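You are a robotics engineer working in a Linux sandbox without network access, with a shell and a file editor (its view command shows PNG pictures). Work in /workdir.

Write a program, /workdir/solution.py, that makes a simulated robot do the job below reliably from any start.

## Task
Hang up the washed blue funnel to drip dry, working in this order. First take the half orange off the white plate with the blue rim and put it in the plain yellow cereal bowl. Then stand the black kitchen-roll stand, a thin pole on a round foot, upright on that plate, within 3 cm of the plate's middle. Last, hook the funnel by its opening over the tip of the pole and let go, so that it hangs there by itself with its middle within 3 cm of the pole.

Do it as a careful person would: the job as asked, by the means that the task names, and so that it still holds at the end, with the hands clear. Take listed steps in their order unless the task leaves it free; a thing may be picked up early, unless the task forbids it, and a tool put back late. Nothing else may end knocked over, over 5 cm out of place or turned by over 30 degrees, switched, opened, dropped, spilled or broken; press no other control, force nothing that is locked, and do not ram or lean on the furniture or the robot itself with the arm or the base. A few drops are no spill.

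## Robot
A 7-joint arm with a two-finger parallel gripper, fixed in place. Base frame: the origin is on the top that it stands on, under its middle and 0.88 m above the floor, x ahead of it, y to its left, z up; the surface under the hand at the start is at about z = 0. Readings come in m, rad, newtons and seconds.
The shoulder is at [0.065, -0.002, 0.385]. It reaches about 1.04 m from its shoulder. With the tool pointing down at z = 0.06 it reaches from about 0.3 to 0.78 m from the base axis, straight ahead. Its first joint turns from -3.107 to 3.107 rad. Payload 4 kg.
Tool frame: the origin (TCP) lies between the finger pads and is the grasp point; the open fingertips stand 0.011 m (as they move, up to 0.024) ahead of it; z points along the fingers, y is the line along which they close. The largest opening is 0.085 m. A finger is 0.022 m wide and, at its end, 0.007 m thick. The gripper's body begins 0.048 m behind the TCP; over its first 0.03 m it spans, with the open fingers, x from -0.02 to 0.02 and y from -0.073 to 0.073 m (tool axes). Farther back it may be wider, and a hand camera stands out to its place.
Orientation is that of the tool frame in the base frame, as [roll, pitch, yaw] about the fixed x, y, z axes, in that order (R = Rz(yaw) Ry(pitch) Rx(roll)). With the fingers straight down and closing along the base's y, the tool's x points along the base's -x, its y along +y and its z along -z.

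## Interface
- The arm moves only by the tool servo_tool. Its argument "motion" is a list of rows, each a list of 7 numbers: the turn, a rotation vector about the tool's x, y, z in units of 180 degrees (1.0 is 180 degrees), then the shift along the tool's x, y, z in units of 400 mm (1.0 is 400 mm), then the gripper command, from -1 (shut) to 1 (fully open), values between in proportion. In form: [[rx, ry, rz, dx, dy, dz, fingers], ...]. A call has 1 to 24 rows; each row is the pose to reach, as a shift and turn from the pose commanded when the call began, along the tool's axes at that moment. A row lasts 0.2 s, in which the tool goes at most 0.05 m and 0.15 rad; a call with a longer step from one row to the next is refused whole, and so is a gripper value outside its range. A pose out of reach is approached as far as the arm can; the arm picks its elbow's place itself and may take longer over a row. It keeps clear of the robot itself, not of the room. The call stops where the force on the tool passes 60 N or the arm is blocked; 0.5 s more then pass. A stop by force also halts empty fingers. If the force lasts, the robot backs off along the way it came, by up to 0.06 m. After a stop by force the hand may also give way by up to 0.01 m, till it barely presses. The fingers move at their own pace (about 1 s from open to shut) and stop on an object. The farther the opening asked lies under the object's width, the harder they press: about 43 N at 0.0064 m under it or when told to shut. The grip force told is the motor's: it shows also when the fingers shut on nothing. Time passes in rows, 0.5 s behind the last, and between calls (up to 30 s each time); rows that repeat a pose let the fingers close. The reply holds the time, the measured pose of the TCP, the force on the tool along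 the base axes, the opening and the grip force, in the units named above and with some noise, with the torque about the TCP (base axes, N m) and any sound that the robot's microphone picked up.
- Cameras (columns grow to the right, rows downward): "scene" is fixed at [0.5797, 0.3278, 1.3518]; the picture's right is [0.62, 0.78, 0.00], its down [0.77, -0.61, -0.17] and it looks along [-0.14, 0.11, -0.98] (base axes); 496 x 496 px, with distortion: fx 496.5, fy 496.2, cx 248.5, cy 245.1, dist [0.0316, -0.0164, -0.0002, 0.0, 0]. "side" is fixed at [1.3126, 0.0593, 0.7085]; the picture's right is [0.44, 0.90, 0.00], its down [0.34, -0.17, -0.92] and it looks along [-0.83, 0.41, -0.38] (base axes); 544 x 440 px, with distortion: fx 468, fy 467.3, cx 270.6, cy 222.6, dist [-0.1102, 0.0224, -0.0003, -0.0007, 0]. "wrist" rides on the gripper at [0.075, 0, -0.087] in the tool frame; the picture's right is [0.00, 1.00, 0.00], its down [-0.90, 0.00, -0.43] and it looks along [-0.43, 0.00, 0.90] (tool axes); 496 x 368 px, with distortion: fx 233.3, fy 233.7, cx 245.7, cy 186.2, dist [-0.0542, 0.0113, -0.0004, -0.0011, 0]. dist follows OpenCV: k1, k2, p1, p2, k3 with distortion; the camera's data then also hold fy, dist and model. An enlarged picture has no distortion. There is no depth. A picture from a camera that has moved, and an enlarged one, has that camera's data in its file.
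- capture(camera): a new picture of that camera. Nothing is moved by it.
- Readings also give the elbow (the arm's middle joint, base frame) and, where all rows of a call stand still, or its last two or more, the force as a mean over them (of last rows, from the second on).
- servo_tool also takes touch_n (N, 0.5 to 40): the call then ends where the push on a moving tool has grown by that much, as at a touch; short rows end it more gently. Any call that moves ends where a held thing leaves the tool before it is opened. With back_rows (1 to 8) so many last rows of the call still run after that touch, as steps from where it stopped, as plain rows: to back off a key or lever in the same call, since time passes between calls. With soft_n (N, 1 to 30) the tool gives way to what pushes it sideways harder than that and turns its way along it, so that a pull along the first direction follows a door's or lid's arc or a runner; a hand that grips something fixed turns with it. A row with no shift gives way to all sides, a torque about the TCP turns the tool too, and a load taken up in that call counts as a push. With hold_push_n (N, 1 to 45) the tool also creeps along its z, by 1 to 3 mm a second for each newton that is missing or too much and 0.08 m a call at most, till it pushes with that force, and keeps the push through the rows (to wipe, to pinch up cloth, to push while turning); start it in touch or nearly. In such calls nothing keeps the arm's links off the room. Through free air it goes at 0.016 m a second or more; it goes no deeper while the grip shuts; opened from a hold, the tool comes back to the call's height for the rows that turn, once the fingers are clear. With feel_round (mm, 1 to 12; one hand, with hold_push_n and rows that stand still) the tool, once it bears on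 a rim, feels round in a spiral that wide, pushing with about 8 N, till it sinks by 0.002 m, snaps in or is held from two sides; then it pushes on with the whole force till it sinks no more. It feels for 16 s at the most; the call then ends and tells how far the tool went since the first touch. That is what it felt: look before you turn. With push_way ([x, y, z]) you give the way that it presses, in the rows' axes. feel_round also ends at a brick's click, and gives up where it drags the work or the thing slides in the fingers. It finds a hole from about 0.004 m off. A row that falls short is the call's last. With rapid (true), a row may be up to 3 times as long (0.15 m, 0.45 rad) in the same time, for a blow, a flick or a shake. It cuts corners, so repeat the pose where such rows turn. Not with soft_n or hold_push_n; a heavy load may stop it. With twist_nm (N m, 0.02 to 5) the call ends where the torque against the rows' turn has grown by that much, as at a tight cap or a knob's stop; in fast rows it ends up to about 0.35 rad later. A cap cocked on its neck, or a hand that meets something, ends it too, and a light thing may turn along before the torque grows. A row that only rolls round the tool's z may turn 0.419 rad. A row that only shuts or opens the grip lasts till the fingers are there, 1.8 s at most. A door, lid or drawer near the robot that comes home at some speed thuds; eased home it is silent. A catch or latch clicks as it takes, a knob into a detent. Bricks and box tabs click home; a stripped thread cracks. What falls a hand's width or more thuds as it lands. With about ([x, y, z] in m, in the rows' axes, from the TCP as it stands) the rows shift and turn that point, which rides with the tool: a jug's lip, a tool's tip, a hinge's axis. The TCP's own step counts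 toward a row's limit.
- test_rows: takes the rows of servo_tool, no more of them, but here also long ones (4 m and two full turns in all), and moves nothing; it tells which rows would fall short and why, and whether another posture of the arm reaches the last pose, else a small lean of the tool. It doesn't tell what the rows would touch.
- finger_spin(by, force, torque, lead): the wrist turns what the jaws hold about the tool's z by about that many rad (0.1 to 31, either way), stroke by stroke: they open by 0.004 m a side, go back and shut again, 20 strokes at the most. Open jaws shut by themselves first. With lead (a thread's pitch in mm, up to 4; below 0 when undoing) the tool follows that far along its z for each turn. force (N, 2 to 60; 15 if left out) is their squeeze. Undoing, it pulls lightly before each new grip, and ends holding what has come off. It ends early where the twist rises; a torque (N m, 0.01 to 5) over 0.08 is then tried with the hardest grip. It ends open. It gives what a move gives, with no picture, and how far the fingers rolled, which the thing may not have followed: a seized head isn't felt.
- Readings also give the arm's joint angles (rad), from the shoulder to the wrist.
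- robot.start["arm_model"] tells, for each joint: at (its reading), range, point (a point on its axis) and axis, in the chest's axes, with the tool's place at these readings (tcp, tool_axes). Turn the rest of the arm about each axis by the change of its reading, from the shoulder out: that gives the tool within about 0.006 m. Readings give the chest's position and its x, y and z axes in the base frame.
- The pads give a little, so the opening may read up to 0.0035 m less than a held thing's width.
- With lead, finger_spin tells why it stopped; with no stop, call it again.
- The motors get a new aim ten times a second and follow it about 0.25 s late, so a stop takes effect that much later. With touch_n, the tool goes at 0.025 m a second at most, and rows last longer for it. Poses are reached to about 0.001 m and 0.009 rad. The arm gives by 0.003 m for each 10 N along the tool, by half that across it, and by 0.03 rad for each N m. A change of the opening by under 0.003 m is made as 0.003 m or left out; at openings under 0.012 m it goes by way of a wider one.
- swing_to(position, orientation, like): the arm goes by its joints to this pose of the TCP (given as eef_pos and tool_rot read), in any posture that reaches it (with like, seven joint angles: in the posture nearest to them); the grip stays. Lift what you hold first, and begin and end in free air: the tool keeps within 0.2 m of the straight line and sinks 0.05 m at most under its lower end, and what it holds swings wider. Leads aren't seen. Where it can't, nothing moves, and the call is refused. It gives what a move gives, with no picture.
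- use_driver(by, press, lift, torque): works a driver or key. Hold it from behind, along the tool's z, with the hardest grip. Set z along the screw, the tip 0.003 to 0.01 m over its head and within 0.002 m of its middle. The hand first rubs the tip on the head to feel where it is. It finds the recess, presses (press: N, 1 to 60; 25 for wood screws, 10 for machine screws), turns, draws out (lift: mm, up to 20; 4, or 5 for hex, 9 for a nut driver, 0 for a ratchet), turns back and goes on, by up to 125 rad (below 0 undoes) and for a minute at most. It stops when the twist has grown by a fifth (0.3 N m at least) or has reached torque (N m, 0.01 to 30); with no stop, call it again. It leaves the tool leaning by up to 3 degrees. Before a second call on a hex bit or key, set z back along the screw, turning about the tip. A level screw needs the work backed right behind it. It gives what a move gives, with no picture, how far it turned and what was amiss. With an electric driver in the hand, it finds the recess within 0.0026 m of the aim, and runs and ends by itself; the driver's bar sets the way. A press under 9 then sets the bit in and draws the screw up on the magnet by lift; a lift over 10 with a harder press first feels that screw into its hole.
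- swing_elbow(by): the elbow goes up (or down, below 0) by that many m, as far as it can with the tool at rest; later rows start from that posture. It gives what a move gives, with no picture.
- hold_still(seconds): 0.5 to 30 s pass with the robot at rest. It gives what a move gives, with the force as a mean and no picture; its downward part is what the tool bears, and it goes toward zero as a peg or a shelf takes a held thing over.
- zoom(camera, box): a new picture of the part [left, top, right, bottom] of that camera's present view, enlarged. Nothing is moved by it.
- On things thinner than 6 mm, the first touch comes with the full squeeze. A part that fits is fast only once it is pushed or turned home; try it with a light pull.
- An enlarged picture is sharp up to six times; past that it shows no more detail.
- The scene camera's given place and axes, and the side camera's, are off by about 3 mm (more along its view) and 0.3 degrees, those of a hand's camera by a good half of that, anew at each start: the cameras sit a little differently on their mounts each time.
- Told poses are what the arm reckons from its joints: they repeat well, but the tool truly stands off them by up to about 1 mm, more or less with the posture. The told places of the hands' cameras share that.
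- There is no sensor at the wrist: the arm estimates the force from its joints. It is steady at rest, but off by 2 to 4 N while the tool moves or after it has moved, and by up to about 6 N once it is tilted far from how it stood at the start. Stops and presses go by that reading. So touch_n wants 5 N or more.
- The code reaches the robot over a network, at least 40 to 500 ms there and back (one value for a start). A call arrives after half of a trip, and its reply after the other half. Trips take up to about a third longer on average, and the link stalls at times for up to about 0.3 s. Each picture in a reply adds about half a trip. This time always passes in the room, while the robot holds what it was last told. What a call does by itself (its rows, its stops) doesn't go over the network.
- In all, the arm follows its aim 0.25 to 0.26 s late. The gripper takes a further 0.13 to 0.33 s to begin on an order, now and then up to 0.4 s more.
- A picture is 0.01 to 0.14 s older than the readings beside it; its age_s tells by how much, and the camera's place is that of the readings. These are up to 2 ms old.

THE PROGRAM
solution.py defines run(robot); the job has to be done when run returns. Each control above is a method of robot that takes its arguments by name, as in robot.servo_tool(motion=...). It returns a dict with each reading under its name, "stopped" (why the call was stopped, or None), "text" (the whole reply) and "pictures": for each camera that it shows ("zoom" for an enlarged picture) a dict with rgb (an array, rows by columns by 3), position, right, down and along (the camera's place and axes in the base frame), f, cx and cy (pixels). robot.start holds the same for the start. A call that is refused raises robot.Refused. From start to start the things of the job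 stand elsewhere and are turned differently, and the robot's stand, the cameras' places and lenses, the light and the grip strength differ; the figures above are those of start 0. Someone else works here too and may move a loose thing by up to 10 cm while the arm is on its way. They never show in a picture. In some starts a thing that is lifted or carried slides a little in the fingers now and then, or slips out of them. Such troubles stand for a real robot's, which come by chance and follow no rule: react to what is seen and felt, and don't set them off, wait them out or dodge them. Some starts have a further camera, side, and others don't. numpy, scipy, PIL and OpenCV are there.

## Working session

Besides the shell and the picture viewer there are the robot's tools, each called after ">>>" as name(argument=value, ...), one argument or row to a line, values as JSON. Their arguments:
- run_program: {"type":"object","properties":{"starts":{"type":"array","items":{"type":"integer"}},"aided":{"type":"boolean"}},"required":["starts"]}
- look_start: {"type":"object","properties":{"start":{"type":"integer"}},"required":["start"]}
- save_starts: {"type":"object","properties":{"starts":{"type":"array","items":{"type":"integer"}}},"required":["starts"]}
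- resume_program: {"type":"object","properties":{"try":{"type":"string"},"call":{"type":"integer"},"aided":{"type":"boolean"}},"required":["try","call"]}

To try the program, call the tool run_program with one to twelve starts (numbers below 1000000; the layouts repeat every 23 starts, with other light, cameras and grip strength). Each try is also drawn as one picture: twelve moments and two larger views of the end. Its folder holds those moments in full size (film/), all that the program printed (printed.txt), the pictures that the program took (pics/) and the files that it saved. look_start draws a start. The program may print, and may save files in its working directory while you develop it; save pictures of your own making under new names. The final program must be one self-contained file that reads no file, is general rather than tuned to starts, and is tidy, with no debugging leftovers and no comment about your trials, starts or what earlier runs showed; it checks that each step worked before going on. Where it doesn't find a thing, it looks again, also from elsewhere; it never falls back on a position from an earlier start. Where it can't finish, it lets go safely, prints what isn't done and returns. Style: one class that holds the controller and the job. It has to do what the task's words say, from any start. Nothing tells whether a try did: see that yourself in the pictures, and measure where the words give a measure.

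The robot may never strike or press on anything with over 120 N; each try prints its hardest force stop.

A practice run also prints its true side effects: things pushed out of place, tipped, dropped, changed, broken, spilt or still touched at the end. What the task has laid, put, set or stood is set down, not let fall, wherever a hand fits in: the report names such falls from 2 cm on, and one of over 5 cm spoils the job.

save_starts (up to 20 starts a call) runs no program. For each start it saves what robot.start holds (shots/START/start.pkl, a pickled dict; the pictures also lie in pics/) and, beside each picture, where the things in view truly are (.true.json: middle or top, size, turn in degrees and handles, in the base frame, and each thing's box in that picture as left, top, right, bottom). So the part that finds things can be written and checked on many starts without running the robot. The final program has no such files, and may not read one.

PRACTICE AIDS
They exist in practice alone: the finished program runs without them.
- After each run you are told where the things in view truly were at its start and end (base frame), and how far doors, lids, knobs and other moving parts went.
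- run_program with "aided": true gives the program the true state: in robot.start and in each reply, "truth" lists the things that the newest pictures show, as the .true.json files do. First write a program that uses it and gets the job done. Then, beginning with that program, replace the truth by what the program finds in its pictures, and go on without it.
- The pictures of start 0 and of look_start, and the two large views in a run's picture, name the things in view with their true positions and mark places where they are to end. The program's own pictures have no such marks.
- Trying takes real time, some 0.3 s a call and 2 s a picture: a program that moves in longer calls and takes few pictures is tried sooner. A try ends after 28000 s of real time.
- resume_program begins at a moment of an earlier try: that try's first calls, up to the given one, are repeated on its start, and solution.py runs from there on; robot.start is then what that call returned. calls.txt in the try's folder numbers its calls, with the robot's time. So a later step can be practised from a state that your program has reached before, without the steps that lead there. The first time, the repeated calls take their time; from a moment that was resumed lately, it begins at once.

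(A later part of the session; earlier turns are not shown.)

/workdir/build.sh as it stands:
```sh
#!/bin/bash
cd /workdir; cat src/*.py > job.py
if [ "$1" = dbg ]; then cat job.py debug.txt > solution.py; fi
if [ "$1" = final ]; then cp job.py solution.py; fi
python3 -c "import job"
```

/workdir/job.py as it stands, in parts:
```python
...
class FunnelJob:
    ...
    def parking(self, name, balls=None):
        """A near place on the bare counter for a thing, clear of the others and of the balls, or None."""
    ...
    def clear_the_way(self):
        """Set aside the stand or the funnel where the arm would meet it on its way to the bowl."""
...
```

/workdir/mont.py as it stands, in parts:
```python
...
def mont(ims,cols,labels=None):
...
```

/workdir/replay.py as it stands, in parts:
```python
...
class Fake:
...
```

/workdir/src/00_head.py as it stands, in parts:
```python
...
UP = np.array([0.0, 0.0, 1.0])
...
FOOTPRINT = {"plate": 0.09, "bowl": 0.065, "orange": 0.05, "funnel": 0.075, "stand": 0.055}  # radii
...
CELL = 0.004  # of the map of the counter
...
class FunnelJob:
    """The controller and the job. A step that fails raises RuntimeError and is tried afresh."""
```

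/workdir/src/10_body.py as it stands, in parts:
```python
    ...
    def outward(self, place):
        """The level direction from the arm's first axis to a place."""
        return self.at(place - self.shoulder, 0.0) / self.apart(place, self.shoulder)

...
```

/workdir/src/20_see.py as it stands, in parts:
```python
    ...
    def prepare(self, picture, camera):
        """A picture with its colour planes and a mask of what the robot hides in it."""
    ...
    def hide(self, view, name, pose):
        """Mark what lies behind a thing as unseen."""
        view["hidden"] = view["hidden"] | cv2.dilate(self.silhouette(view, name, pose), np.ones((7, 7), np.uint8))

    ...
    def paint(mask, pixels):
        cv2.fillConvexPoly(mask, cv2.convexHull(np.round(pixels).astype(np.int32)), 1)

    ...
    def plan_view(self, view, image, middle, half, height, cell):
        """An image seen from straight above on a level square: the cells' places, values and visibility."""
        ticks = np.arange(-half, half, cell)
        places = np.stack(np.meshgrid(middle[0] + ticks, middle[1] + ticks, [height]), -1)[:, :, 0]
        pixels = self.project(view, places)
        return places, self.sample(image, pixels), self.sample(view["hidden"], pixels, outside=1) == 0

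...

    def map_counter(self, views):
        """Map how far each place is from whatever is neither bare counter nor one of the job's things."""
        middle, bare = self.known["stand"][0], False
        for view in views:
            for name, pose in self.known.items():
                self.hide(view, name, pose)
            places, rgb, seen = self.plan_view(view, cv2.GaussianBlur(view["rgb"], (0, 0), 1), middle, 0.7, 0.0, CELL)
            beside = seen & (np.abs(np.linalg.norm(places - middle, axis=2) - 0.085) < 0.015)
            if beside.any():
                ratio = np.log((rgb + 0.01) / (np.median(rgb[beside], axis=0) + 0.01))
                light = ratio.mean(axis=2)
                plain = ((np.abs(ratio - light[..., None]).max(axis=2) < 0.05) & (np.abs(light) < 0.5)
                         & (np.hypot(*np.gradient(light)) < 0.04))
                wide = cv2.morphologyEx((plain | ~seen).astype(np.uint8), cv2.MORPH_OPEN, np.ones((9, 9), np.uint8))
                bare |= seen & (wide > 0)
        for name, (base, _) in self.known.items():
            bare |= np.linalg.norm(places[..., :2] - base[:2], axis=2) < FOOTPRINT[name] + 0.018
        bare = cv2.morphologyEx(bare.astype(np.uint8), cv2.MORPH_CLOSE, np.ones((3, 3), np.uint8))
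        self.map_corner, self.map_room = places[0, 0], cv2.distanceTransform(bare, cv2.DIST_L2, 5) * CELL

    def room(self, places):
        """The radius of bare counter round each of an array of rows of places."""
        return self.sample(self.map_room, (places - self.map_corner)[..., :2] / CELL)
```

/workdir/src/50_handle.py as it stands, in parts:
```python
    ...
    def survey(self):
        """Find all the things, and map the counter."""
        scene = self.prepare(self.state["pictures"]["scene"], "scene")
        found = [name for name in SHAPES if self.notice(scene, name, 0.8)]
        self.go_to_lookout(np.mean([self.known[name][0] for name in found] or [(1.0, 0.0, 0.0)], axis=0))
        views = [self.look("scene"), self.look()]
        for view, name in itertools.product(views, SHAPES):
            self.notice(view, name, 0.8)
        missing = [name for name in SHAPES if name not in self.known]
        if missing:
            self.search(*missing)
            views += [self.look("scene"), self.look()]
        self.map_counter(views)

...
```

View /workdir/tmp/a.png

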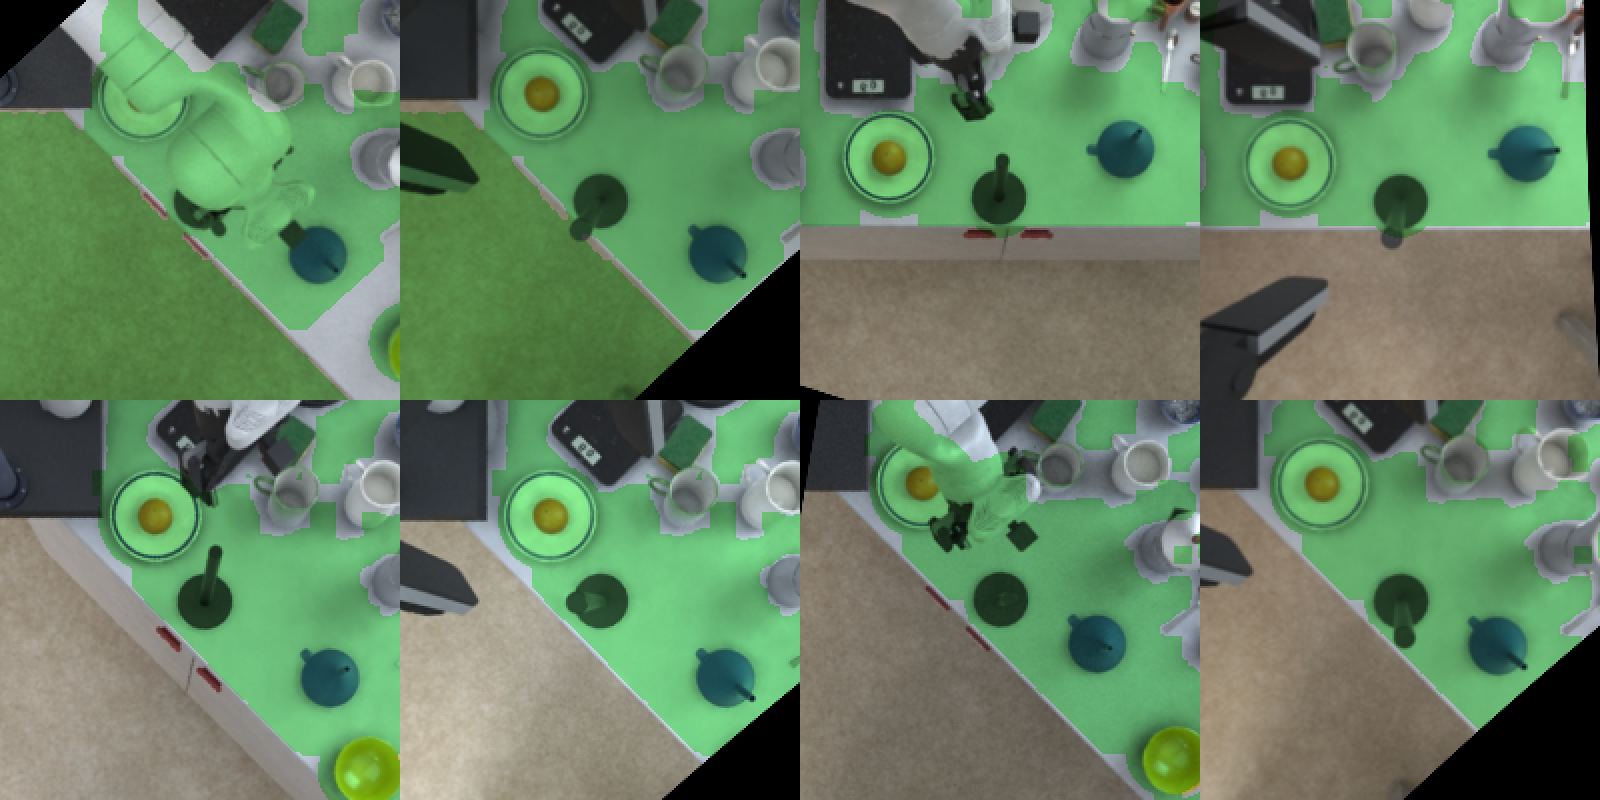

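```bash
cd /workdir && python3 -c "
import pickle
s,l=pickle.load(open('runs/010_start15/log.pkl','rb'))
for i,(n,k,v) in enumerate(l):
    if i>=26 and 'eef_pos' in v and n!='capture': print(i+1,n,v['eef_pos'],v.get('joint angles'),v['elbow'],v['stopped']); 
print(l[-2][2]['text'])
"; grep -v '  true' runs/010_start2/trace.txt | cut -c1-200 | sed -n 14,140p
```

```text
27 servo_tool [0.2252, 0.5136, 0.3416] [1.066, 0.639, -0.354, 1.208, 0.204, 1.347, -0.141] [0.1848, 0.215, 0.7241] None
28 servo_tool [0.1972, 0.4284, 0.4802] [0.881, 0.093, -0.415, 1.592, 0.051, 1.115, -0.042] [0.0878, 0.0241, 0.8039] None
31 servo_tool [0.2729, 0.6674, 0.4193] [1.068, 0.578, -0.347, 1.23, 0.302, 0.775, -0.192] [0.175, 0.1971, 0.7391] None
34 servo_tool [0.1649, 0.3326, 0.4194] [0.806, -0.073, -0.419, 1.913, -0.042, 1.038, 0.047] [0.0409, -0.0278, 0.804] None
37 servo_tool [0.0202, 0.3942, 0.4573] [2.836, -0.101, 1.073, 1.789, 0.138, 1.093, -0.162] [0.0981, -0.0031, 0.8041] None
38 hold_still [0.0202, 0.3942, 0.4572] [2.836, -0.101, 1.073, 1.789, 0.136, 1.093, -0.162] [0.0981, -0.0031, 0.8041] None
time: 66.3
eef_pos: [0.0202, 0.3942, 0.4573]
tool_rot: [-3.138, -0.313, 1.632]
contact_force: [0.5, -1.4, 0.6]
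ft_torque: [0.42, -0.06, -0.04]
grip_width: 0.0851
gripper_force: 0.1
joint angles: [2.836, -0.101, 1.073, 1.789, 0.138, 1.093, -0.162]
elbow: [0.0981, -0.0031, 0.8041]
out of reach, approached as far as the arm can: row 5 (row 5: the arm would meet the robot's body; short by 0.025 m and 0.052 rad)
joints allow a turn about the tool's z of: [0.175, -3.316]
chest position: [-0.0002, -0.0001, 0.3848]
chest axes: [[1.0, 0.0, 0.0], [0.0, 1.0, 0.0], [0.0, 0.0, 1.0]]
#4 t10.7 notice (view,orange,0.8000)  -> True ([ 0.2913 -0.0186  0.0075],[0. 0. 1.])
#4 t10.7 notice (view,funnel,0.8000)  -> True ([ 0.758  -0.0389  0.    ],[0. 0. 1.])
#4 t10.7 notice (view,stand,0.8000)  -> True ([0.5082 0.0558 0.    ],[0. 0. 1.])
> put_orange_in_bowl ()
 > clear_the_way ()
  #4 t10.7 parking (stand,arr)  -> [ 0.5682 -0.1442  0.    ] 
  > pick (stand)
   #5 t13.8 move (([0.5082 0.0558 0.354 ],z[ 0.  0. -1.]))  -> False [0.5078, 0.0559, 0.3538] w 0.0853 F [0.9, 0.9, -1.7]
   #6 t13.8 notice (view,stand)  -> True ([0.5061 0.0566 0.    ],[0. 0. 1.])
   #7 t15.0 move (([0.5061 0.0566 0.334 ],z[ 0.  0. -1.]))  -> False [0.5055, 0.0564, 0.3344] w 0.0853 F [0.8, 0.5, -1.2]
   #8 t18.6 move (([0.5061 0.0566 0.264 ],z[ 0.  0. -1.])) {'guarded': True} -> False [0.5065, 0.0563, 0.264] w 0.0853 F [-0.4, 0.6, -1.1]
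   #9 t18.6 notice (view,stand)  -> True ([0.5063 0.0563 0.    ],[0. 0. 1.])
   #10 t21.2 fingers (0.0000)  -> None [0.5065, 0.0562, 0.2641] w 0.022 F [-0.5, 0.4, -0.8]
   #11 t21.2 check_load ()  -> view ([-0.0005 -0.0011  0.2701],[-0.001   0.0024 -1.    ]) slide 0.0000 ([ 0.5059  0.0568 -0.006 ],[-8.e-04 -9.e-04  1.e+00])
  > set_aside (arr)
   #11 t21.2 parking (stand,arr)  -> [ 0.5659 -0.1432  0.    ] 
   > carry ([ 0.5659 -0.1432  0.026 ],0.0500,0.0600)
    #12 t22.8 move (([0.5067 0.0565 0.2961],z[-0. -0. -1.])) {'pace': 0.02} -> False [0.5066, 0.0569, 0.2961] w 0.022 F [0.5, 0.7, -4.3]
    #13 t22.8 check_load ()  -> view ([ 2.000e-04 -1.200e-03  2.704e-01],[-0.005   0.0024 -1.    ]) slide 0.0009 ([0.5062 0.0577 0.0257],[-0.0029 -0.0012  1.    ])
    #14 t24.3 move (([0.5216 0.0092 0.2964],z[-0. -0. -1.])) {'pace': 0.02} -> False [0.5218, 0.0084, 0.2961] w 0.022 F [0.3, 0.9, -3.9]
    #15 t24.3 check_load ()  -> view ([ 2.000e-04 -1.500e-03  2.699e-01],[-0.0059  0.0031 -1.    ]) slide 0.0008 ([0.5211 0.0095 0.0262],[-0.0029 -0.0016  1.    ])
    #16 t25.9 move (([ 0.5366 -0.0393  0.2959],z[-0.01 -0.   -1.  ])) {'pace': 0.02} -> False [0.5366, -0.0388, 0.2963] w 0.022 F [0.3, 1.2, -4.6]
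    #17 t25.9 check_load ()  -> view ([ 0.0004 -0.0012  0.2701],[-0.0059  0.0028 -1.    ]) slide 0.0009 ([ 0.5359 -0.039   0.0262],[-0.0017  0.0029  1.    ])
    #18 t27.4 move (([ 0.5508 -0.0877  0.2961],z[-0.01 -0.   -1.  ])) {'pace': 0.02} -> False [0.5508, -0.0879, 0.2954] w 0.022 F [0.2, -0.1, -2.8]
    #19 t27.4 check_load ()  -> view ([ 0.0004 -0.0012  0.2695],[-0.0062  0.0029 -1.    ]) slide 0.0011 ([ 0.5493 -0.0879  0.0259],[0.0013 0.0025 1.    ])
    #20 t28.9 move (([ 0.5648 -0.1366  0.2955],z[-0.01 -0.   -1.  ])) {'pace': 0.02} -> False [0.5642, -0.1363, 0.2957] w 0.022 F [-0.3, 0.7, -3.3]
    #21 t28.9 check_load ()  -> view ([ 0.0012 -0.0015  0.2696],[-0.0081  0.0038 -1.    ]) slide 0.0018 ([ 0.5633 -0.1338  0.0261],[ 1.0e-04 -6.7e-03  1.0e+00])
    #22 t30.1 move (([ 0.5667 -0.1439  0.2956],z[-0.01 -0.   -1.  ])) {'pace': 0.02} -> False [0.5667, -0.1442, 0.2956] w 0.022 F [-0.9, 1.6, -4.1]
    #23 t30.1 check_load ()  -> view ([ 0.0006 -0.0016  0.2694],[-0.0064  0.0032 -1.    ]) slide 0.0014 ([ 0.5662 -0.1434  0.0262],[-1.2e-03  7.0e-04  1.0e+00])
   > set_down ([ 0.5659 -0.1432  0.    ])
    #24 t32.5 move (([ 0.5667 -0.1442  0.2544],z[-0.01 -0.   -1.  ])) {'guarded': True} -> True [0.5673, -0.1442, 0.2639] w 0.022 F [-0.7, 1.1, -3.0]
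    #25 t34.7 fingers (0.0850)  -> None [0.5675, -0.1445, 0.2643] w 0.0848 F [-0.7, 1.0, -1.0]
    #26 t36.5 move (([ 0.5675 -0.1445  0.3543],z[-0.01 -0.   -1.  ])) {'pace': 0.02} -> False [0.5669, -0.1441, 0.354] w 0.0848 F [1.8, 0.4, -0.9]
   #27 t36.5 notice (view,stand)  -> True ([ 0.5668 -0.1431  0.    ],[0. 0. 1.])
  #27 t36.5 parking (funnel,arr)  -> [ 0.738  -0.0389  0.    ] 
 > pick (orange)
  #28 t38.0 move (([ 0.5669 -0.1441  0.42  ],z[-0. -0. -1.]))  -> False [0.5674, -0.1435, 0.42] w 0.0848 F [-0.3, 1.7, -2.1]
  #29 t40.3 move (([ 0.2913 -0.0186  0.42  ],z[-0.1   0.01 -0.99]))  -> False [0.2913, -0.0186, 0.4206] w 0.0848 F [1.1, 1.5, -1.7]
  #30 t42.7 move (([ 0.2913 -0.0186  0.1166],z[-0.1   0.01 -0.99]))  -> False [0.291, -0.019, 0.1161] w 0.0848 F [0.6, 1.5, -1.6]
  #31 t42.7 notice (view,orange)  -> True ([ 0.2892 -0.0184  0.0075],[0. 0. 1.])
  #32 t44.0 move (([ 0.2892 -0.0184  0.0968],z[-0.12  0.01 -0.99]))  -> False [0.2893, -0.018, 0.0971] w 0.0848 F [0.3, -0.4, -0.8]
  #33 t47.6 move (([ 0.2892 -0.0184  0.0268],z[-0.12  0.01 -0.99])) {'guarded': True} -> False [0.2892, -0.0186, 0.0274] w 0.0848 F [1.4, 0.4, -0.7]
  #34 t47.6 notice (view,orange)  -> True ([ 0.2885 -0.0192  0.0047],[-0.0013  0.0279  0.9996])
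  #35 t49.6 fingers (0.0000)  -> None [0.289, -0.0186, 0.0276] w 0.066 F [1.0, -0.5, 2.4]
  #36 t49.6 check_load ()  -> view ([ 0.0006 -0.0005  0.0249],[-0.0724 -0.0259 -0.997 ]) slide 0.2452 ([ 0.2867 -0.018   0.0028],[0.0484 0.0225 0.9986])
 > carry ([ 0.6067 -0.0213  0.026 ],0.1000)
  #37 t51.0 move (([ 0.2968 -0.0199  0.0508],z[-0.07  0.03 -1.  ])) {'pace': 0.02} -> False [0.2974, -0.02, 0.0505] w 0.066 F [0.4, 1.8, -1.9]
  #38 t51.0 check_load ()  -> view ([-0.0001 -0.0005  0.0251],[-0.0493 -0.0224 -0.9985]) slide 0.0007 ([ 0.2955 -0.0188  0.0255],[ 0.0256 -0.0021  0.9997])
  #39 t52.9 move (([ 0.3968 -0.0208  0.0511],z[-0.05  0.03 -1.  ])) {'pace': 0.02} -> False [0.3965, -0.0208, 0.0512] w 0.066 F [-0.2, 0.7, -2.7]
  #40 t52.9 check_load ()  -> view ([-0.     -0.0004  0.0253],[-0.0443 -0.0195 -0.9988]) slide 0.0008 ([ 0.3953 -0.0198  0.0259],[ 0.0025 -0.0033  1.    ])
  #41 t54.9 move (([ 0.4964 -0.0214  0.0513],z[-0.04  0.02 -1.  ])) {'pace': 0.02} -> False [0.4968, -0.0209, 0.051] w 0.066 F [-0.1, 1.6, -2.6]
  #42 t54.9 check_load ()  -> view ([-0.0004 -0.0004  0.0254],[-0.0351 -0.0196 -0.9992]) slide 0.0011 ([ 0.4952 -0.0199  0.0256],[ 0.0138 -0.0036  0.9999])
  #43 t57.0 move (([ 0.5965 -0.0221  0.0514],z[-0.03  0.02 -1.  ])) {'pace': 0.02} -> False [0.5961, -0.0226, 0.0512] w 0.066 F [0.0, 1.2, -1.8]
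  #44 t57.0 check_load ()  -> view ([-0.0002 -0.0005  0.0256],[-0.0388 -0.0195 -0.9991]) slide 0.0010 ([ 0.595  -0.0216  0.0257],[-0.0018 -0.      1.    ])
  #45 t58.1 move (([ 0.6078 -0.0223  0.0515],z[-0.04  0.02 -1.  ])) {'pace': 0.02} -> False [0.6075, -0.0218, 0.052] w 0.066 F [0.7, 0.1, -1.7]
  #46 t58.1 check_load ()  -> view ([-0.0004 -0.0005  0.0255],[-0.0371 -0.0194 -0.9991]) slide 0.0011 ([ 0.6063 -0.0208  0.0266],[-2.1e-03 -2.0e-04  1.0e+00])
 #47 t61.3 move (([ 0.8703 -0.0216  0.18  ],z[ 0.56 -0.01 -0.83]))  -> False [0.8709, -0.0232, 0.1797] w 0.066 F [0.4, 1.5, -2.5]
 #48 t61.3 check_load ()  -> view ([ 0.0002 -0.001   0.0257],[-0.0768 -0.0154 -0.9969]) slide 0.0010 ([ 0.8855 -0.0226  0.1586],[-0.6232  0.0345  0.7813])
 #48 t61.3 notice (view,bowl)  -> True ([ 1.0322 -0.0202  0.    ],[0. 0. 1.])
 #49 t64.2 move (([ 1.0262 -0.0201  0.0734],z[ 0.81 -0.02 -0.59])) {'pace': 0.035} -> False [1.0263, -0.019, 0.0736] w 0.066 F [1.1, 1.8, -2.9]
 #50 t65.5 move (([ 1.0262 -0.0201  0.0621],z[ 0.81 -0.02 -0.59])) {'guarded': True} -> False [1.0258, -0.0203, 0.0624] w 0.066 F [0.3, 0.5, -2.9]
 #51 t65.5 check_load ()  -> view ([ 0.0005 -0.0003  0.0255],[-0.0221 -0.016  -0.9996]) slide 0.0007 ([ 1.0468 -0.0205  0.0478],[-0.8231  0.0342  0.5668])
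 #51 t65.5 notice (view,bowl)  -> True ([ 1.0337 -0.0196  0.    ],[0. 0. 1.])
 #52 t67.2 fingers (0.0770)  -> None [1.026, -0.0205, 0.0621] w 0.0772 F [1.4, 0.3, -0.5]
 #53 t68.9 move (([ 1.0262 -0.0201  0.1221],z[ 0.81 -0.02 -0.59])) {'pace': 0.015} -> False [1.0265, -0.0199, 0.1232] w 0.0772 F [1.1, 1.5, -0.1]
 #54 t70.9 move (([ 0.9862 -0.0193  0.17  ],z[ 0.81 -0.02 -0.59]))  -> False [0.9862, -0.0184, 0.1675] w 0.0853 F [0.1, 1.2, -0.1]
 #55 t70.9 notice (view,bowl)  -> True ([ 1.0346 -0.0203  0.    ],[0. 0. 1.])
 #55 t70.9 notice (view,orange)  -> True ([ 1.0346 -0.0203  0.005 ],[0. 0. 1.])
> put_stand_on_plate ()
 > pick (stand)
  #56 t73.3 move (([ 0.9862 -0.0184  0.42  ],z[ 0.81 -0.02 -0.59]))  -> False [0.9851, -0.0179, 0.4205] w 0.0853 F [0.5, 2.5, -0.5]
  #57 t76.3 move (([ 0.5668 -0.1431  0.42  ],z[ 0.  0. -1.]))  -> False [0.5664, -0.1446, 0.4195] w 0.0853 F [0.8, 2.5, -1.8]
  #58 t78.2 move (([ 0.5668 -0.1431  0.354 ],z[ 0.  0. -1.]))  -> False [0.5671, -0.1434, 0.3547] w 0.0853 F [0.6, 1.0, -1.6]
  #59 t78.2 notice (view,stand)  -> True ([ 0.567  -0.1434  0.    ],[0. 0. 1.])
  #60 t79.4 move (([ 0.567  -0.1434  0.334 ],z[ 0.  0. -1.]))  -> False [0.5668, -0.1437, 0.3334] w 0.0853 F [0.0, 0.1, -0.9]
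  #61 t83.0 move (([ 0.567  -0.1434  0.264 ],z[ 0.  0. -1.])) {'guarded': True} -> False [0.5673, -0.1429, 0.2639] w 0.0853 F [0.9, 0.7, -1.0]
  #62 t83.0 notice (view,stand)  -> True ([ 0.5668 -0.1434  0.    ],[0. 0. 1.])
  #63 t85.7 fingers (0.0000)  -> None [0.5674, -0.143, 0.2643] w 0.022 F [0.7, -0.3, -0.6]
  #64 t85.7 check_load ()  -> view ([-1.200e-03 -2.000e-04  2.698e-01],[ 0.0013 -0.0012 -1.    ]) slide 0.2449 ([ 0.5667 -0.1428 -0.0055],[-2.0e-04  1.9e-03  1.0e+00])
 #65 t85.7 notice (view,plate,0.8000)  -> True ([ 0.2859 -0.0279  0.    ],[0. 0. 1.])
 > carry ([ 0.2859 -0.0279  0.026 ],0.0400,0.1000)
  #66 t87.4 move (([ 0.5675 -0.1435  0.2958],z[ 0.  0. -1.])) {'pace': 0.02} -> False [0.5674, -0.1438, 0.2962] w 0.022 F [1.0, 1.1, -6.1]
  #67 t87.4 check_load ()  -> view ([-0.0007 -0.0006  0.2702],[-6.0e-04 -1.2e-03 -1.0e+00]) slide 0.0007 ([ 0.5673 -0.1434  0.026 ],[-0.002   0.0024  1.    ])
  #68 t88.7 move (([ 0.5309 -0.1293  0.2962],z[-0.  0. -1.])) {'pace': 0.02} -> False [0.5308, -0.1287, 0.2953] w 0.022 F [-0.1, 1.9, -5.7]
  #69 t88.7 check_load ()  -> view ([-1.000e-03 -1.000e-04  2.699e-01],[ 2.e-04 -3.e-03 -1.e+00]) slide 0.0003 ([ 0.5305 -0.1261  0.0255],[-0.0012 -0.0055  1.    ])
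  #70 t90.3 move (([ 0.494  -0.1123  0.2958],z[ 0.  0. -1.])) {'pace': 0.02} -> False [0.4937, -0.1126, 0.2965] w 0.022 F [-1.0, 1.2, -5.0]
  #71 t90.3 check_load ()  -> view ([-0.0014  0.0007  0.27  ],[ 0.0014 -0.0037 -1.    ]) slide 0.0010 ([ 0.4916 -0.1118  0.0265],[ 0.0043 -0.001   1.    ])
  #72 t92.1 move (([ 0.4555 -0.0972  0.296 ],z[ 0.  0. -1.])) {'pace': 0.02} -> False [0.4559, -0.0976, 0.296] w 0.022 F [-0.2, 1.3, -2.4]
  #73 t92.1 check_load ()  -> view ([-0.0013 -0.0004  0.2701],[-1.3e-03 -8.0e-04 -1.0e+00]) slide 0.0004 ([ 0.4543 -0.0963  0.0259],[ 5.e-04 -1.e-03  1.e+00])
  #74 t93.6 move (([ 0.4187 -0.0823  0.2961],z[-0.  0. -1.])) {'pace': 0.02} -> False [0.4186, -0.0822, 0.2963] w 0.022 F [-0.3, 1.2, -5.2]
  #75 t93.6 check_load ()  -> view ([-0.0011 -0.      0.2695],[-2.0e-04 -2.6e-03 -1.0e+00]) slide 0.0003 ([ 0.4177 -0.081   0.0268],[-4.e-04 -1.e-03  1.e+00])
  #76 t95.0 move (([ 0.3816 -0.067   0.2955],z[ 0.  0. -1.])) {'pace': 0.02} -> False [0.3818, -0.0669, 0.2949] w 0.022 F [0.3, 0.9, -4.7]
  #77 t95.0 check_load ()  -> view ([-1.000e-03  1.000e-04  2.697e-01],[ 4.0e-04 -2.4e-03 -1.0e+00]) slide 0.0004 ([ 0.3815 -0.0674  0.0252],[-0.0017  0.0044  1.    ])
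  #78 t96.3 move (([ 0.3453 -0.0528  0.2957],z[ 0.  0. -1.])) {'pace': 0.02} -> False [0.3456, -0.0527, 0.2953] w 0.022 F [1.4, 0.7, -4.3]
  #79 t96.3 check_load ()  -> view ([-0.0018  0.      0.27  ],[ 0.0035 -0.0017 -1.    ]) slide 0.0007 ([ 0.3438 -0.0509  0.0253],[ 0.0038 -0.0046  1.    ])
  #80 t97.8 move (([ 0.3074 -0.0367  0.296 ],z[ 0.  0. -1.])) {'pace': 0.02} -> False [0.3072, -0.0372, 0.2964] w 0.022 F [1.1, 1.9, -3.8]
  #81 t97.8 check_load ()  -> view ([-1.800e-03  1.000e-04  2.706e-01],[ 0.0028 -0.0025 -1.    ]) slide 0.0011 ([ 0.3073 -0.0372  0.0258],[-0.0039  0.0025  1.    ])
  #82 t99.2 move (([ 0.2868 -0.0286  0.2966],z[ 0.  0. -1.])) {'pace': 0.02} -> False [0.2869, -0.0287, 0.2963] w 0.022 F [0.5, 0.9, -4.2]
  #83 t99.2 check_load ()  -> view ([-0.0056 -0.0019  0.2747],[ 0.0145  0.0033 -0.9999]) slide 0.0068 ([ 0.2829 -0.0262  0.0216],[ 0.009  -0.0048  0.9999])
 #84 t99.2 check_load ()  -> view ([-0.0055 -0.0019  0.2747],[ 0.0142  0.0034 -0.9999]) slide 0.0068 ([ 0.283  -0.0262  0.0215],[ 0.0087 -0.0049  1.    ])
 #84 t99.2 notice (view,plate)  -> True ([ 0.2886 -0.0188  0.    ],[0. 0. 1.])
 > carry ([ 0.2886 -0.0188  0.026 ],0.0400,0.1000)
  #85 t100.5 move (([ 0.2901 -0.0198  0.3008],z[ 0.01 -0.   -1.  ])) {'pace': 0.02} -> False [0.2898, -0.02, 0.3011] w 0.022 F [0.0, 1.3, -4.5]
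  #86 t100.5 check_load ()  -> view ([-0.0058 -0.0014  0.2749],[ 0.0142  0.0026 -0.9999]) slide 0.0070 ([ 0.288  -0.0183  0.0261],[-1.e-04 -3.e-03  1.e+00])
 #87 t100.5 check_load ()  -> view ([-0.0058 -0.0013  0.275 ],[ 0.0139  0.0027 -0.9999]) slide 0.0070 ([ 0.288  -0.0185  0.0261],[-4.0e-04 -3.1e-03  1.0e+00])
 #87 t100.5 notice (view,plate)  -> True ([ 0.2883 -0.019   0.    ],[0. 0. 1.])
 > set_down ([ 0.2883 -0.019   0.0075])
  #88 t102.7 move (([ 0.2903 -0.0197  0.2675],z[ 0.01 -0.   -1.  ])) {'guarded': True} -> True [0.2902, -0.0195, 0.2779] w 0.022 F [0.2, 0.3, -2.4]
  #89 t104.8 fingers (0.0850)  -> None [0.2905, -0.0195, 0.2778] w 0.0853 F [0.9, 0.5, -0.1]
  #90 t106.6 move (([ 0.2905 -0.0195  0.3678],z[ 0. -0. -1.])) {'pace': 0.02} -> False [0.2897, -0.0196, 0.3683] w 0.0853 F [0.5, 1.6, -2.2]
 #91 t106.6 notice (view,plate)  -> True ([ 0.2886 -0.0189  0.    ],[0. 0. 1.])
 #91 t106.6 notice (view,stand)  -> True ([ 0.2886 -0.0188  0.0075],[0. 0. 1.])
> hang_funnel ()
 > pick (funnel)
  #92 t108.1 move (([ 0.2897 -0.0196  0.42  ],z[ 0.01 -0.   -1.  ]))  -> False [0.2902, -0.0194, 0.4196] w 0.0853 F [-0.2, 1.9, -2.6]
  #93 t111.4 move (([ 0.6951 -0.0354  0.42  ],z[ 0.  0. -1.]))  -> False [0.6942, -0.0357, 0.4195] w 0.0853 F [-0.5, 2.3, -1.9]
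  #94 t113.4 move (([ 0.758  -0.0389  0.191 ],z[ 0.  0. -1.]))  -> False [0.7579, -0.0392, 0.191] w 0.0853 F [0.2, 1.5, -0.8]
  #95 t113.4 notice (view,funnel)  -> True ([ 0.7589 -0.0394  0.    ],[0. 0. 1.])
  #96 t114.5 move (([ 0.7589 -0.0394  0.171 ],z[ 0.  0. -1.]))  -> False [0.7596, -0.0392, 0.1712] w 0.0853 F [0.6, 0.2, -2.0]
  #97 t118.1 move (([ 0.7589 -0.0394  0.101 ],z[ 0.  0. -1.])) {'guarded': True} -> False [0.7589, -0.0395, 0.1006] w 0.0853 F [1.8, 2.6, -0.2]
  #98 t118.1 notice (view,funnel)  -> True ([ 0.7584 -0.0393  0.    ],[0. 0. 1.])
  #99 t120.7 fingers (0.0000)  -> None [0.759, -0.0396, 0.101] w 0.0185 F [1.9, 2.6, -0.2]
  #100 t120.7 check_load ()  -> view ([-0.0006 -0.001   0.1039],[ 0.0091  0.0022 -1.    ]) slide 0.1659 ([ 0.7584 -0.0387 -0.0029],[ 0.009  -0.0011  1.    ])
 > carry ([ 0.4884 -0.0273  0.026 ],0.1500)
  #101 t122.0 move (([ 0.7581 -0.0395  0.1299],z[ 0.01 -0.   -1.  ])) {'pace': 0.02} -> False [0.7576, -0.0396, 0.13] w 0.0185 F [0.7, 1.4, -1.6]
  #102 t122.0 check_load ()  -> view ([-0.0003 -0.001   0.1051],[ 0.0081  0.0018 -1.    ]) slide 0.0012 ([ 0.7585 -0.0385  0.025 ],[-0.003  -0.0033  1.    ])
  #103 t124.5 move (([ 0.608  -0.033   0.1311],z[ 0.01 -0.   -1.  ])) {'pace': 0.02} -> False [0.6082, -0.0326, 0.1313] w 0.0185 F [0.6, 0.4, -2.2]
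```

```bash
cd /workdir && python3 - <<'E'
import re
def sub(f,a,b):
    s=open(f).read(); assert s.count(a)==1,(f,a,s.count(a)); open(f,'w').write(s.replace(a,b))
s=open('src/20_see.py').read()
i=s.index('    def map_counter'); j=s.index('    def room(')
s=s[:i]+'''    def map_counter(self, views):
        """Map how far each place is from whatever is neither bare counter nor one of the job's things.

        Bare counter is what looks like the ground between the things and joins it without an edge.
        """
        bases = np.array([base for base, _ in self.known.values()])
        bare = False
        for view in views:
            for name, pose in self.known.items():
                self.hide(view, name, pose)
            blurred = cv2.GaussianBlur(view["rgb"], (0, 0), 1)
            places, rgb, seen = self.plan_view(view, blurred, bases.mean(axis=0), 0.7, 0.0, CELL)
            between = np.zeros(seen.shape, np.uint8)
            self.paint(between, (bases - places[0, 0])[:, :2] / CELL)
            between = seen & (cv2.dilate(between, np.ones((9, 9), np.uint8)) > 0)
            if between.sum() * CELL ** 2 > 0.003:
                ratio = np.log((rgb + 0.01) / (np.median(rgb[between], axis=0) + 0.01))
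                light = ratio.mean(axis=2)
                plain = ((np.abs(ratio - light[..., None]).max(axis=2) < 0.05) & (np.abs(light) < 0.5)
                         & (np.hypot(*np.gradient(light)) < 0.04))
                wide = cv2.morphologyEx((plain | ~seen).astype(np.uint8), cv2.MORPH_OPEN, np.ones((9, 9), np.uint8))
                _, patches = cv2.connectedComponents(wide * seen, connectivity=4)
                bare |= np.isin(patches, patches[between & (patches > 0)])
        for name, (base, _) in self.known.items():
            bare |= np.linalg.norm(places[..., :2] - base[:2], axis=2) < FOOTPRINT[name] + 0.018
        bare = cv2.morphologyEx(bare.astype(np.uint8), cv2.MORPH_CLOSE, np.ones((3, 3), np.uint8))
        self.map_corner, self.map_room = places[0, 0], cv2.distanceTransform(bare, cv2.DIST_L2, 5) * CELL

'''+s[j:]
open('src/20_see.py','w').write(s)
sub('src/50_handle.py','self.map_counter(views)','self.map_counter([scene, *views])')
E
./build.sh dbg; cat > t14.py <<'E'
import sys,cv2; from replay import *; from job import *; from mont import mont
ims=[]
for d in sys.argv[1:]:
    J=job.FunnelJob(Fake(d)); J.survey()
    v=job.FunnelJob(Fake(d)); v=v.prepare(v.state['pictures']['scene'],'scene')
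    _,rgb,_=J.plan_view(v,v['rgb'],J.map_corner+.7,.7,0.,CELL); im=(rgb*255).astype(np.uint8)[:350,:350]; m=J.map_room[:350,:350]>0; im[m]=im[m]*[.6,1,.6]
    ims.append(cv2.resize(im[55:295,55:295],None,fx=1.3,fy=1.3,interpolation=1))
cv2.imwrite('tmp/a.png',mont(ims,5)[...,::-1])
E
ls runs; python3 t14.py runs/010_start* runs/009_start*
```

```text
003_start0
004_start7
005_start7
006_start0
006_start1
006_start10
006_start12
006_start14
006_start2
006_start3
006_start4
006_start5
006_start6
006_start8
006_start9
008_start0
008_start6
009_start1
009_start10
009_start12
009_start14
009_start15
009_start18
009_start2
009_start20
009_start22
009_start4
009_start5
009_start7
010_start11
010_start13
010_start15
010_start16
010_start17
010_start2
```

View /workdir/tmp/a.png

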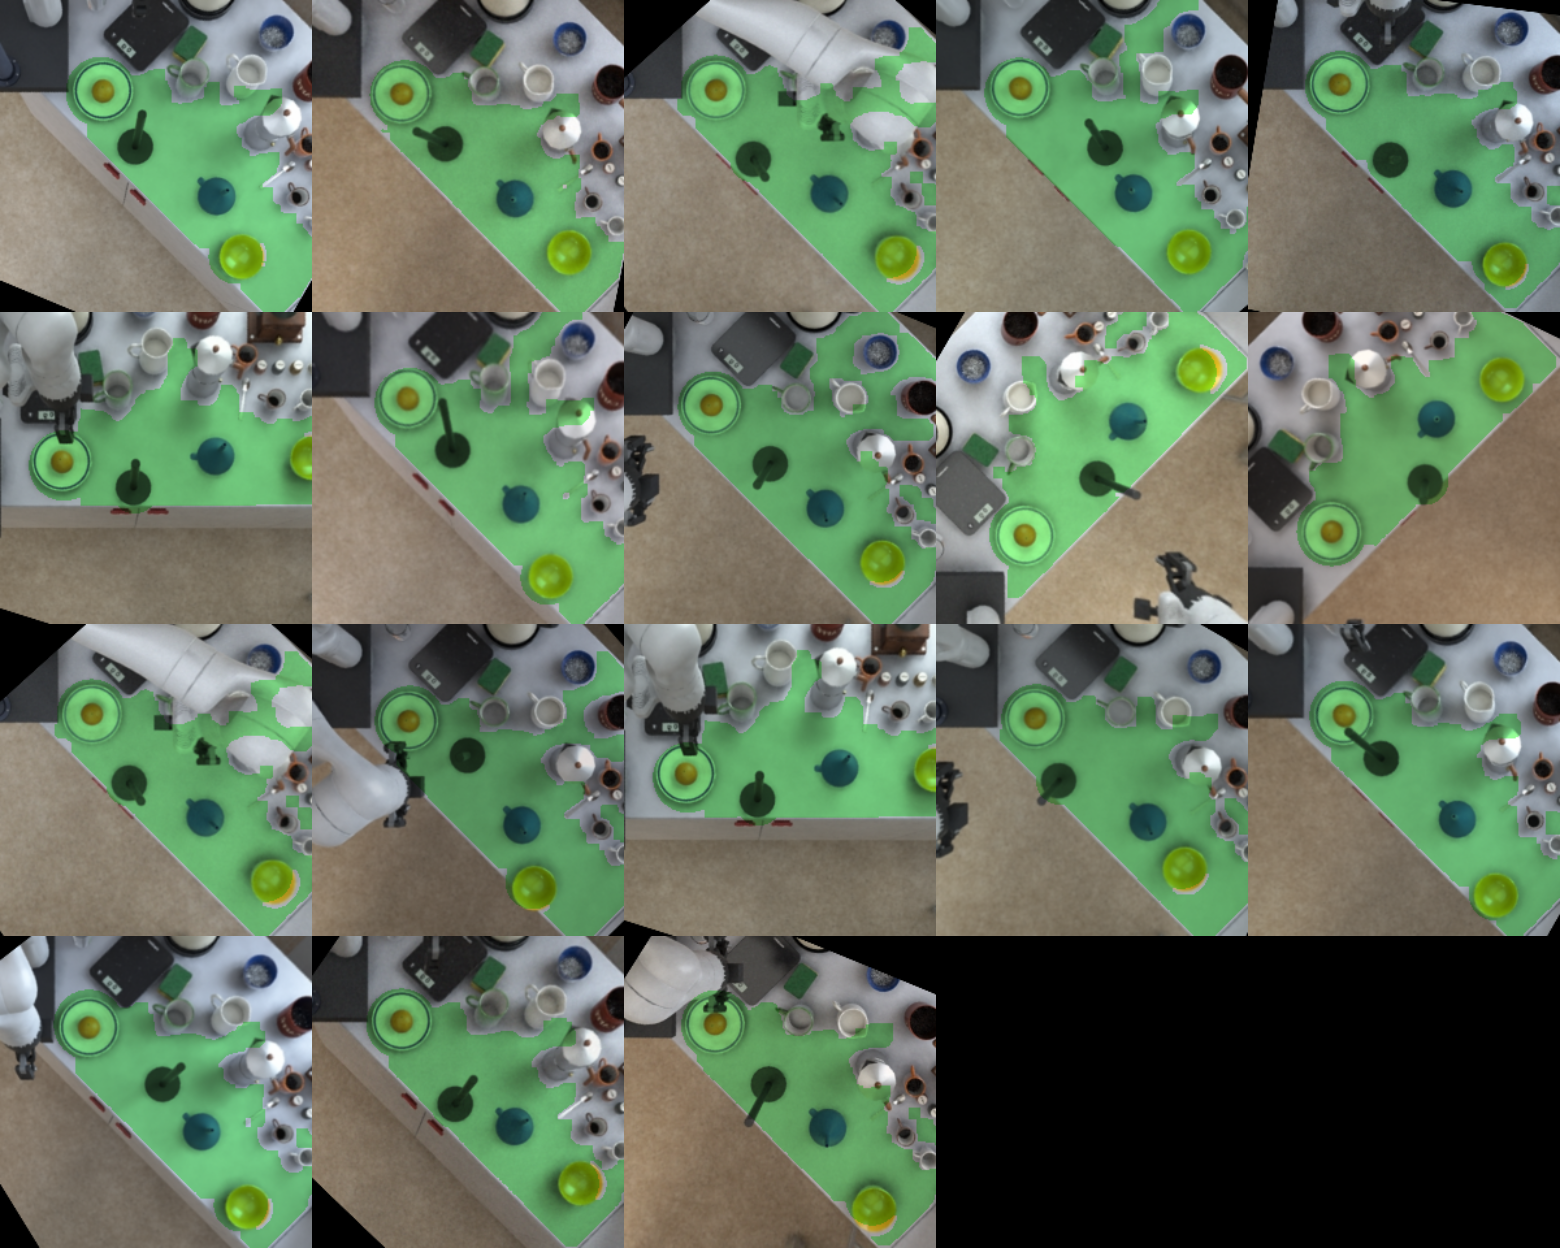

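```bash
cd /workdir && python3 - <<'E'
import pickle
s,l=pickle.load(open('runs/010_start15/log.pkl','rb'))
print([(t['name'],t['centre'],t.get('size')) for t in s['truth']])
E
cat > t16.py <<'E'
import sys,cv2; from replay import *; from job import *; from mont import mont
ims=[]
for d in sys.argv[1:]:
    J=job.FunnelJob(Fake(d)); J.survey()
    out=[]; P=[]
    b=J.known['bowl'][0]; u=J.outward(b); v=np.cross(UP,u)
    def aside(balls):
        n=out[-1]; p=J.parking(n,balls); out.append(None if p is None else ('lat %.3f d %.2f room %.3f'%((p-J.shoulder)@v,(p-J.shoulder)@u,J.room(p[None,None])[0,0]),len(balls)))
        if p is not None: J.known[n]=(p,UP); P.append((n,p))
    J.pick=out.append; J.set_aside=aside; J.clear_the_way(); print(d,out)
    _,vw=view(d,4); im=(vw['rgb']*255).astype(np.uint8)
    _,rgb,_=J.plan_view(vw,vw['rgb'],P[0][1],.15,0.,.0012); im=(rgb*255).astype(np.uint8).copy()
    cv2.circle(im,(125,125),46,(255,0,0),1); ims.append(im[:250,:250])
cv2.imwrite('tmp/a.png',mont(ims,6)[...,::-1])
E
python3 t16.py runs/010_start* runs/009_start*
```

```text
[('orange half', [0.219, 0.191, 0.025], [0.07, 0.07, 0.035]), ('bowl', [0.751, 0.686, 0.031], [0.13, 0.124, 0.061]), ('roll stand', [0.333, 0.402, 0.15], [0.11, 0.11, 0.3]), ('side plate', [0.219, 0.191, 0.008], [0.18, 0.18, 0.016]), ('funnel', [0.559, 0.502, 0.063], [0.135, 0.115, 0.125])]
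runs/010_start11 ['stand', ('lat -0.127 d 0.50 room 0.084', 13544)]
runs/010_start13 ['stand', ('lat -0.114 d 0.54 room 0.086', 13298)]
runs/010_start15 ['stand', ('lat -0.112 d 0.53 room 0.075', 13730)]
runs/010_start16 ['stand', ('lat -0.113 d 0.55 room 0.098', 13554)]
runs/010_start17 ['stand', ('lat -0.116 d 0.51 room 0.081', 14120)]
runs/010_start2 ['stand', ('lat -0.131 d 0.50 room 0.077', 13916)]
runs/009_start1 ['stand', ('lat -0.128 d 0.49 room 0.083', 13502)]
runs/009_start10 ['stand', ('lat -0.108 d 0.53 room 0.082', 13530)]
runs/009_start12 ['stand', ('lat -0.151 d 0.54 room 0.082', 13522)]
runs/009_start14 ['stand', ('lat -0.153 d 0.56 room 0.119', 13548)]
runs/009_start15 ['stand', ('lat -0.112 d 0.54 room 0.087', 13722)]
runs/009_start18 ['stand', ('lat -0.127 d 0.49 room 0.083', 13716)]
runs/009_start2 ['stand', ('lat -0.131 d 0.50 room 0.077', 13920)]
runs/009_start20 ['stand', ('lat -0.116 d 0.52 room 0.076', 13524)]
runs/009_start22 ['stand', ('lat -0.121 d 0.51 room 0.090', 13762)]
runs/009_start4 ['stand', ('lat -0.125 d 0.51 room 0.093', 13740)]
runs/009_start5 ['stand', ('lat -0.114 d 0.54 room 0.084', 13692)]
runs/009_start7 ['stand', ('lat -0.121 d 0.52 room 0.085', 13526)]
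```

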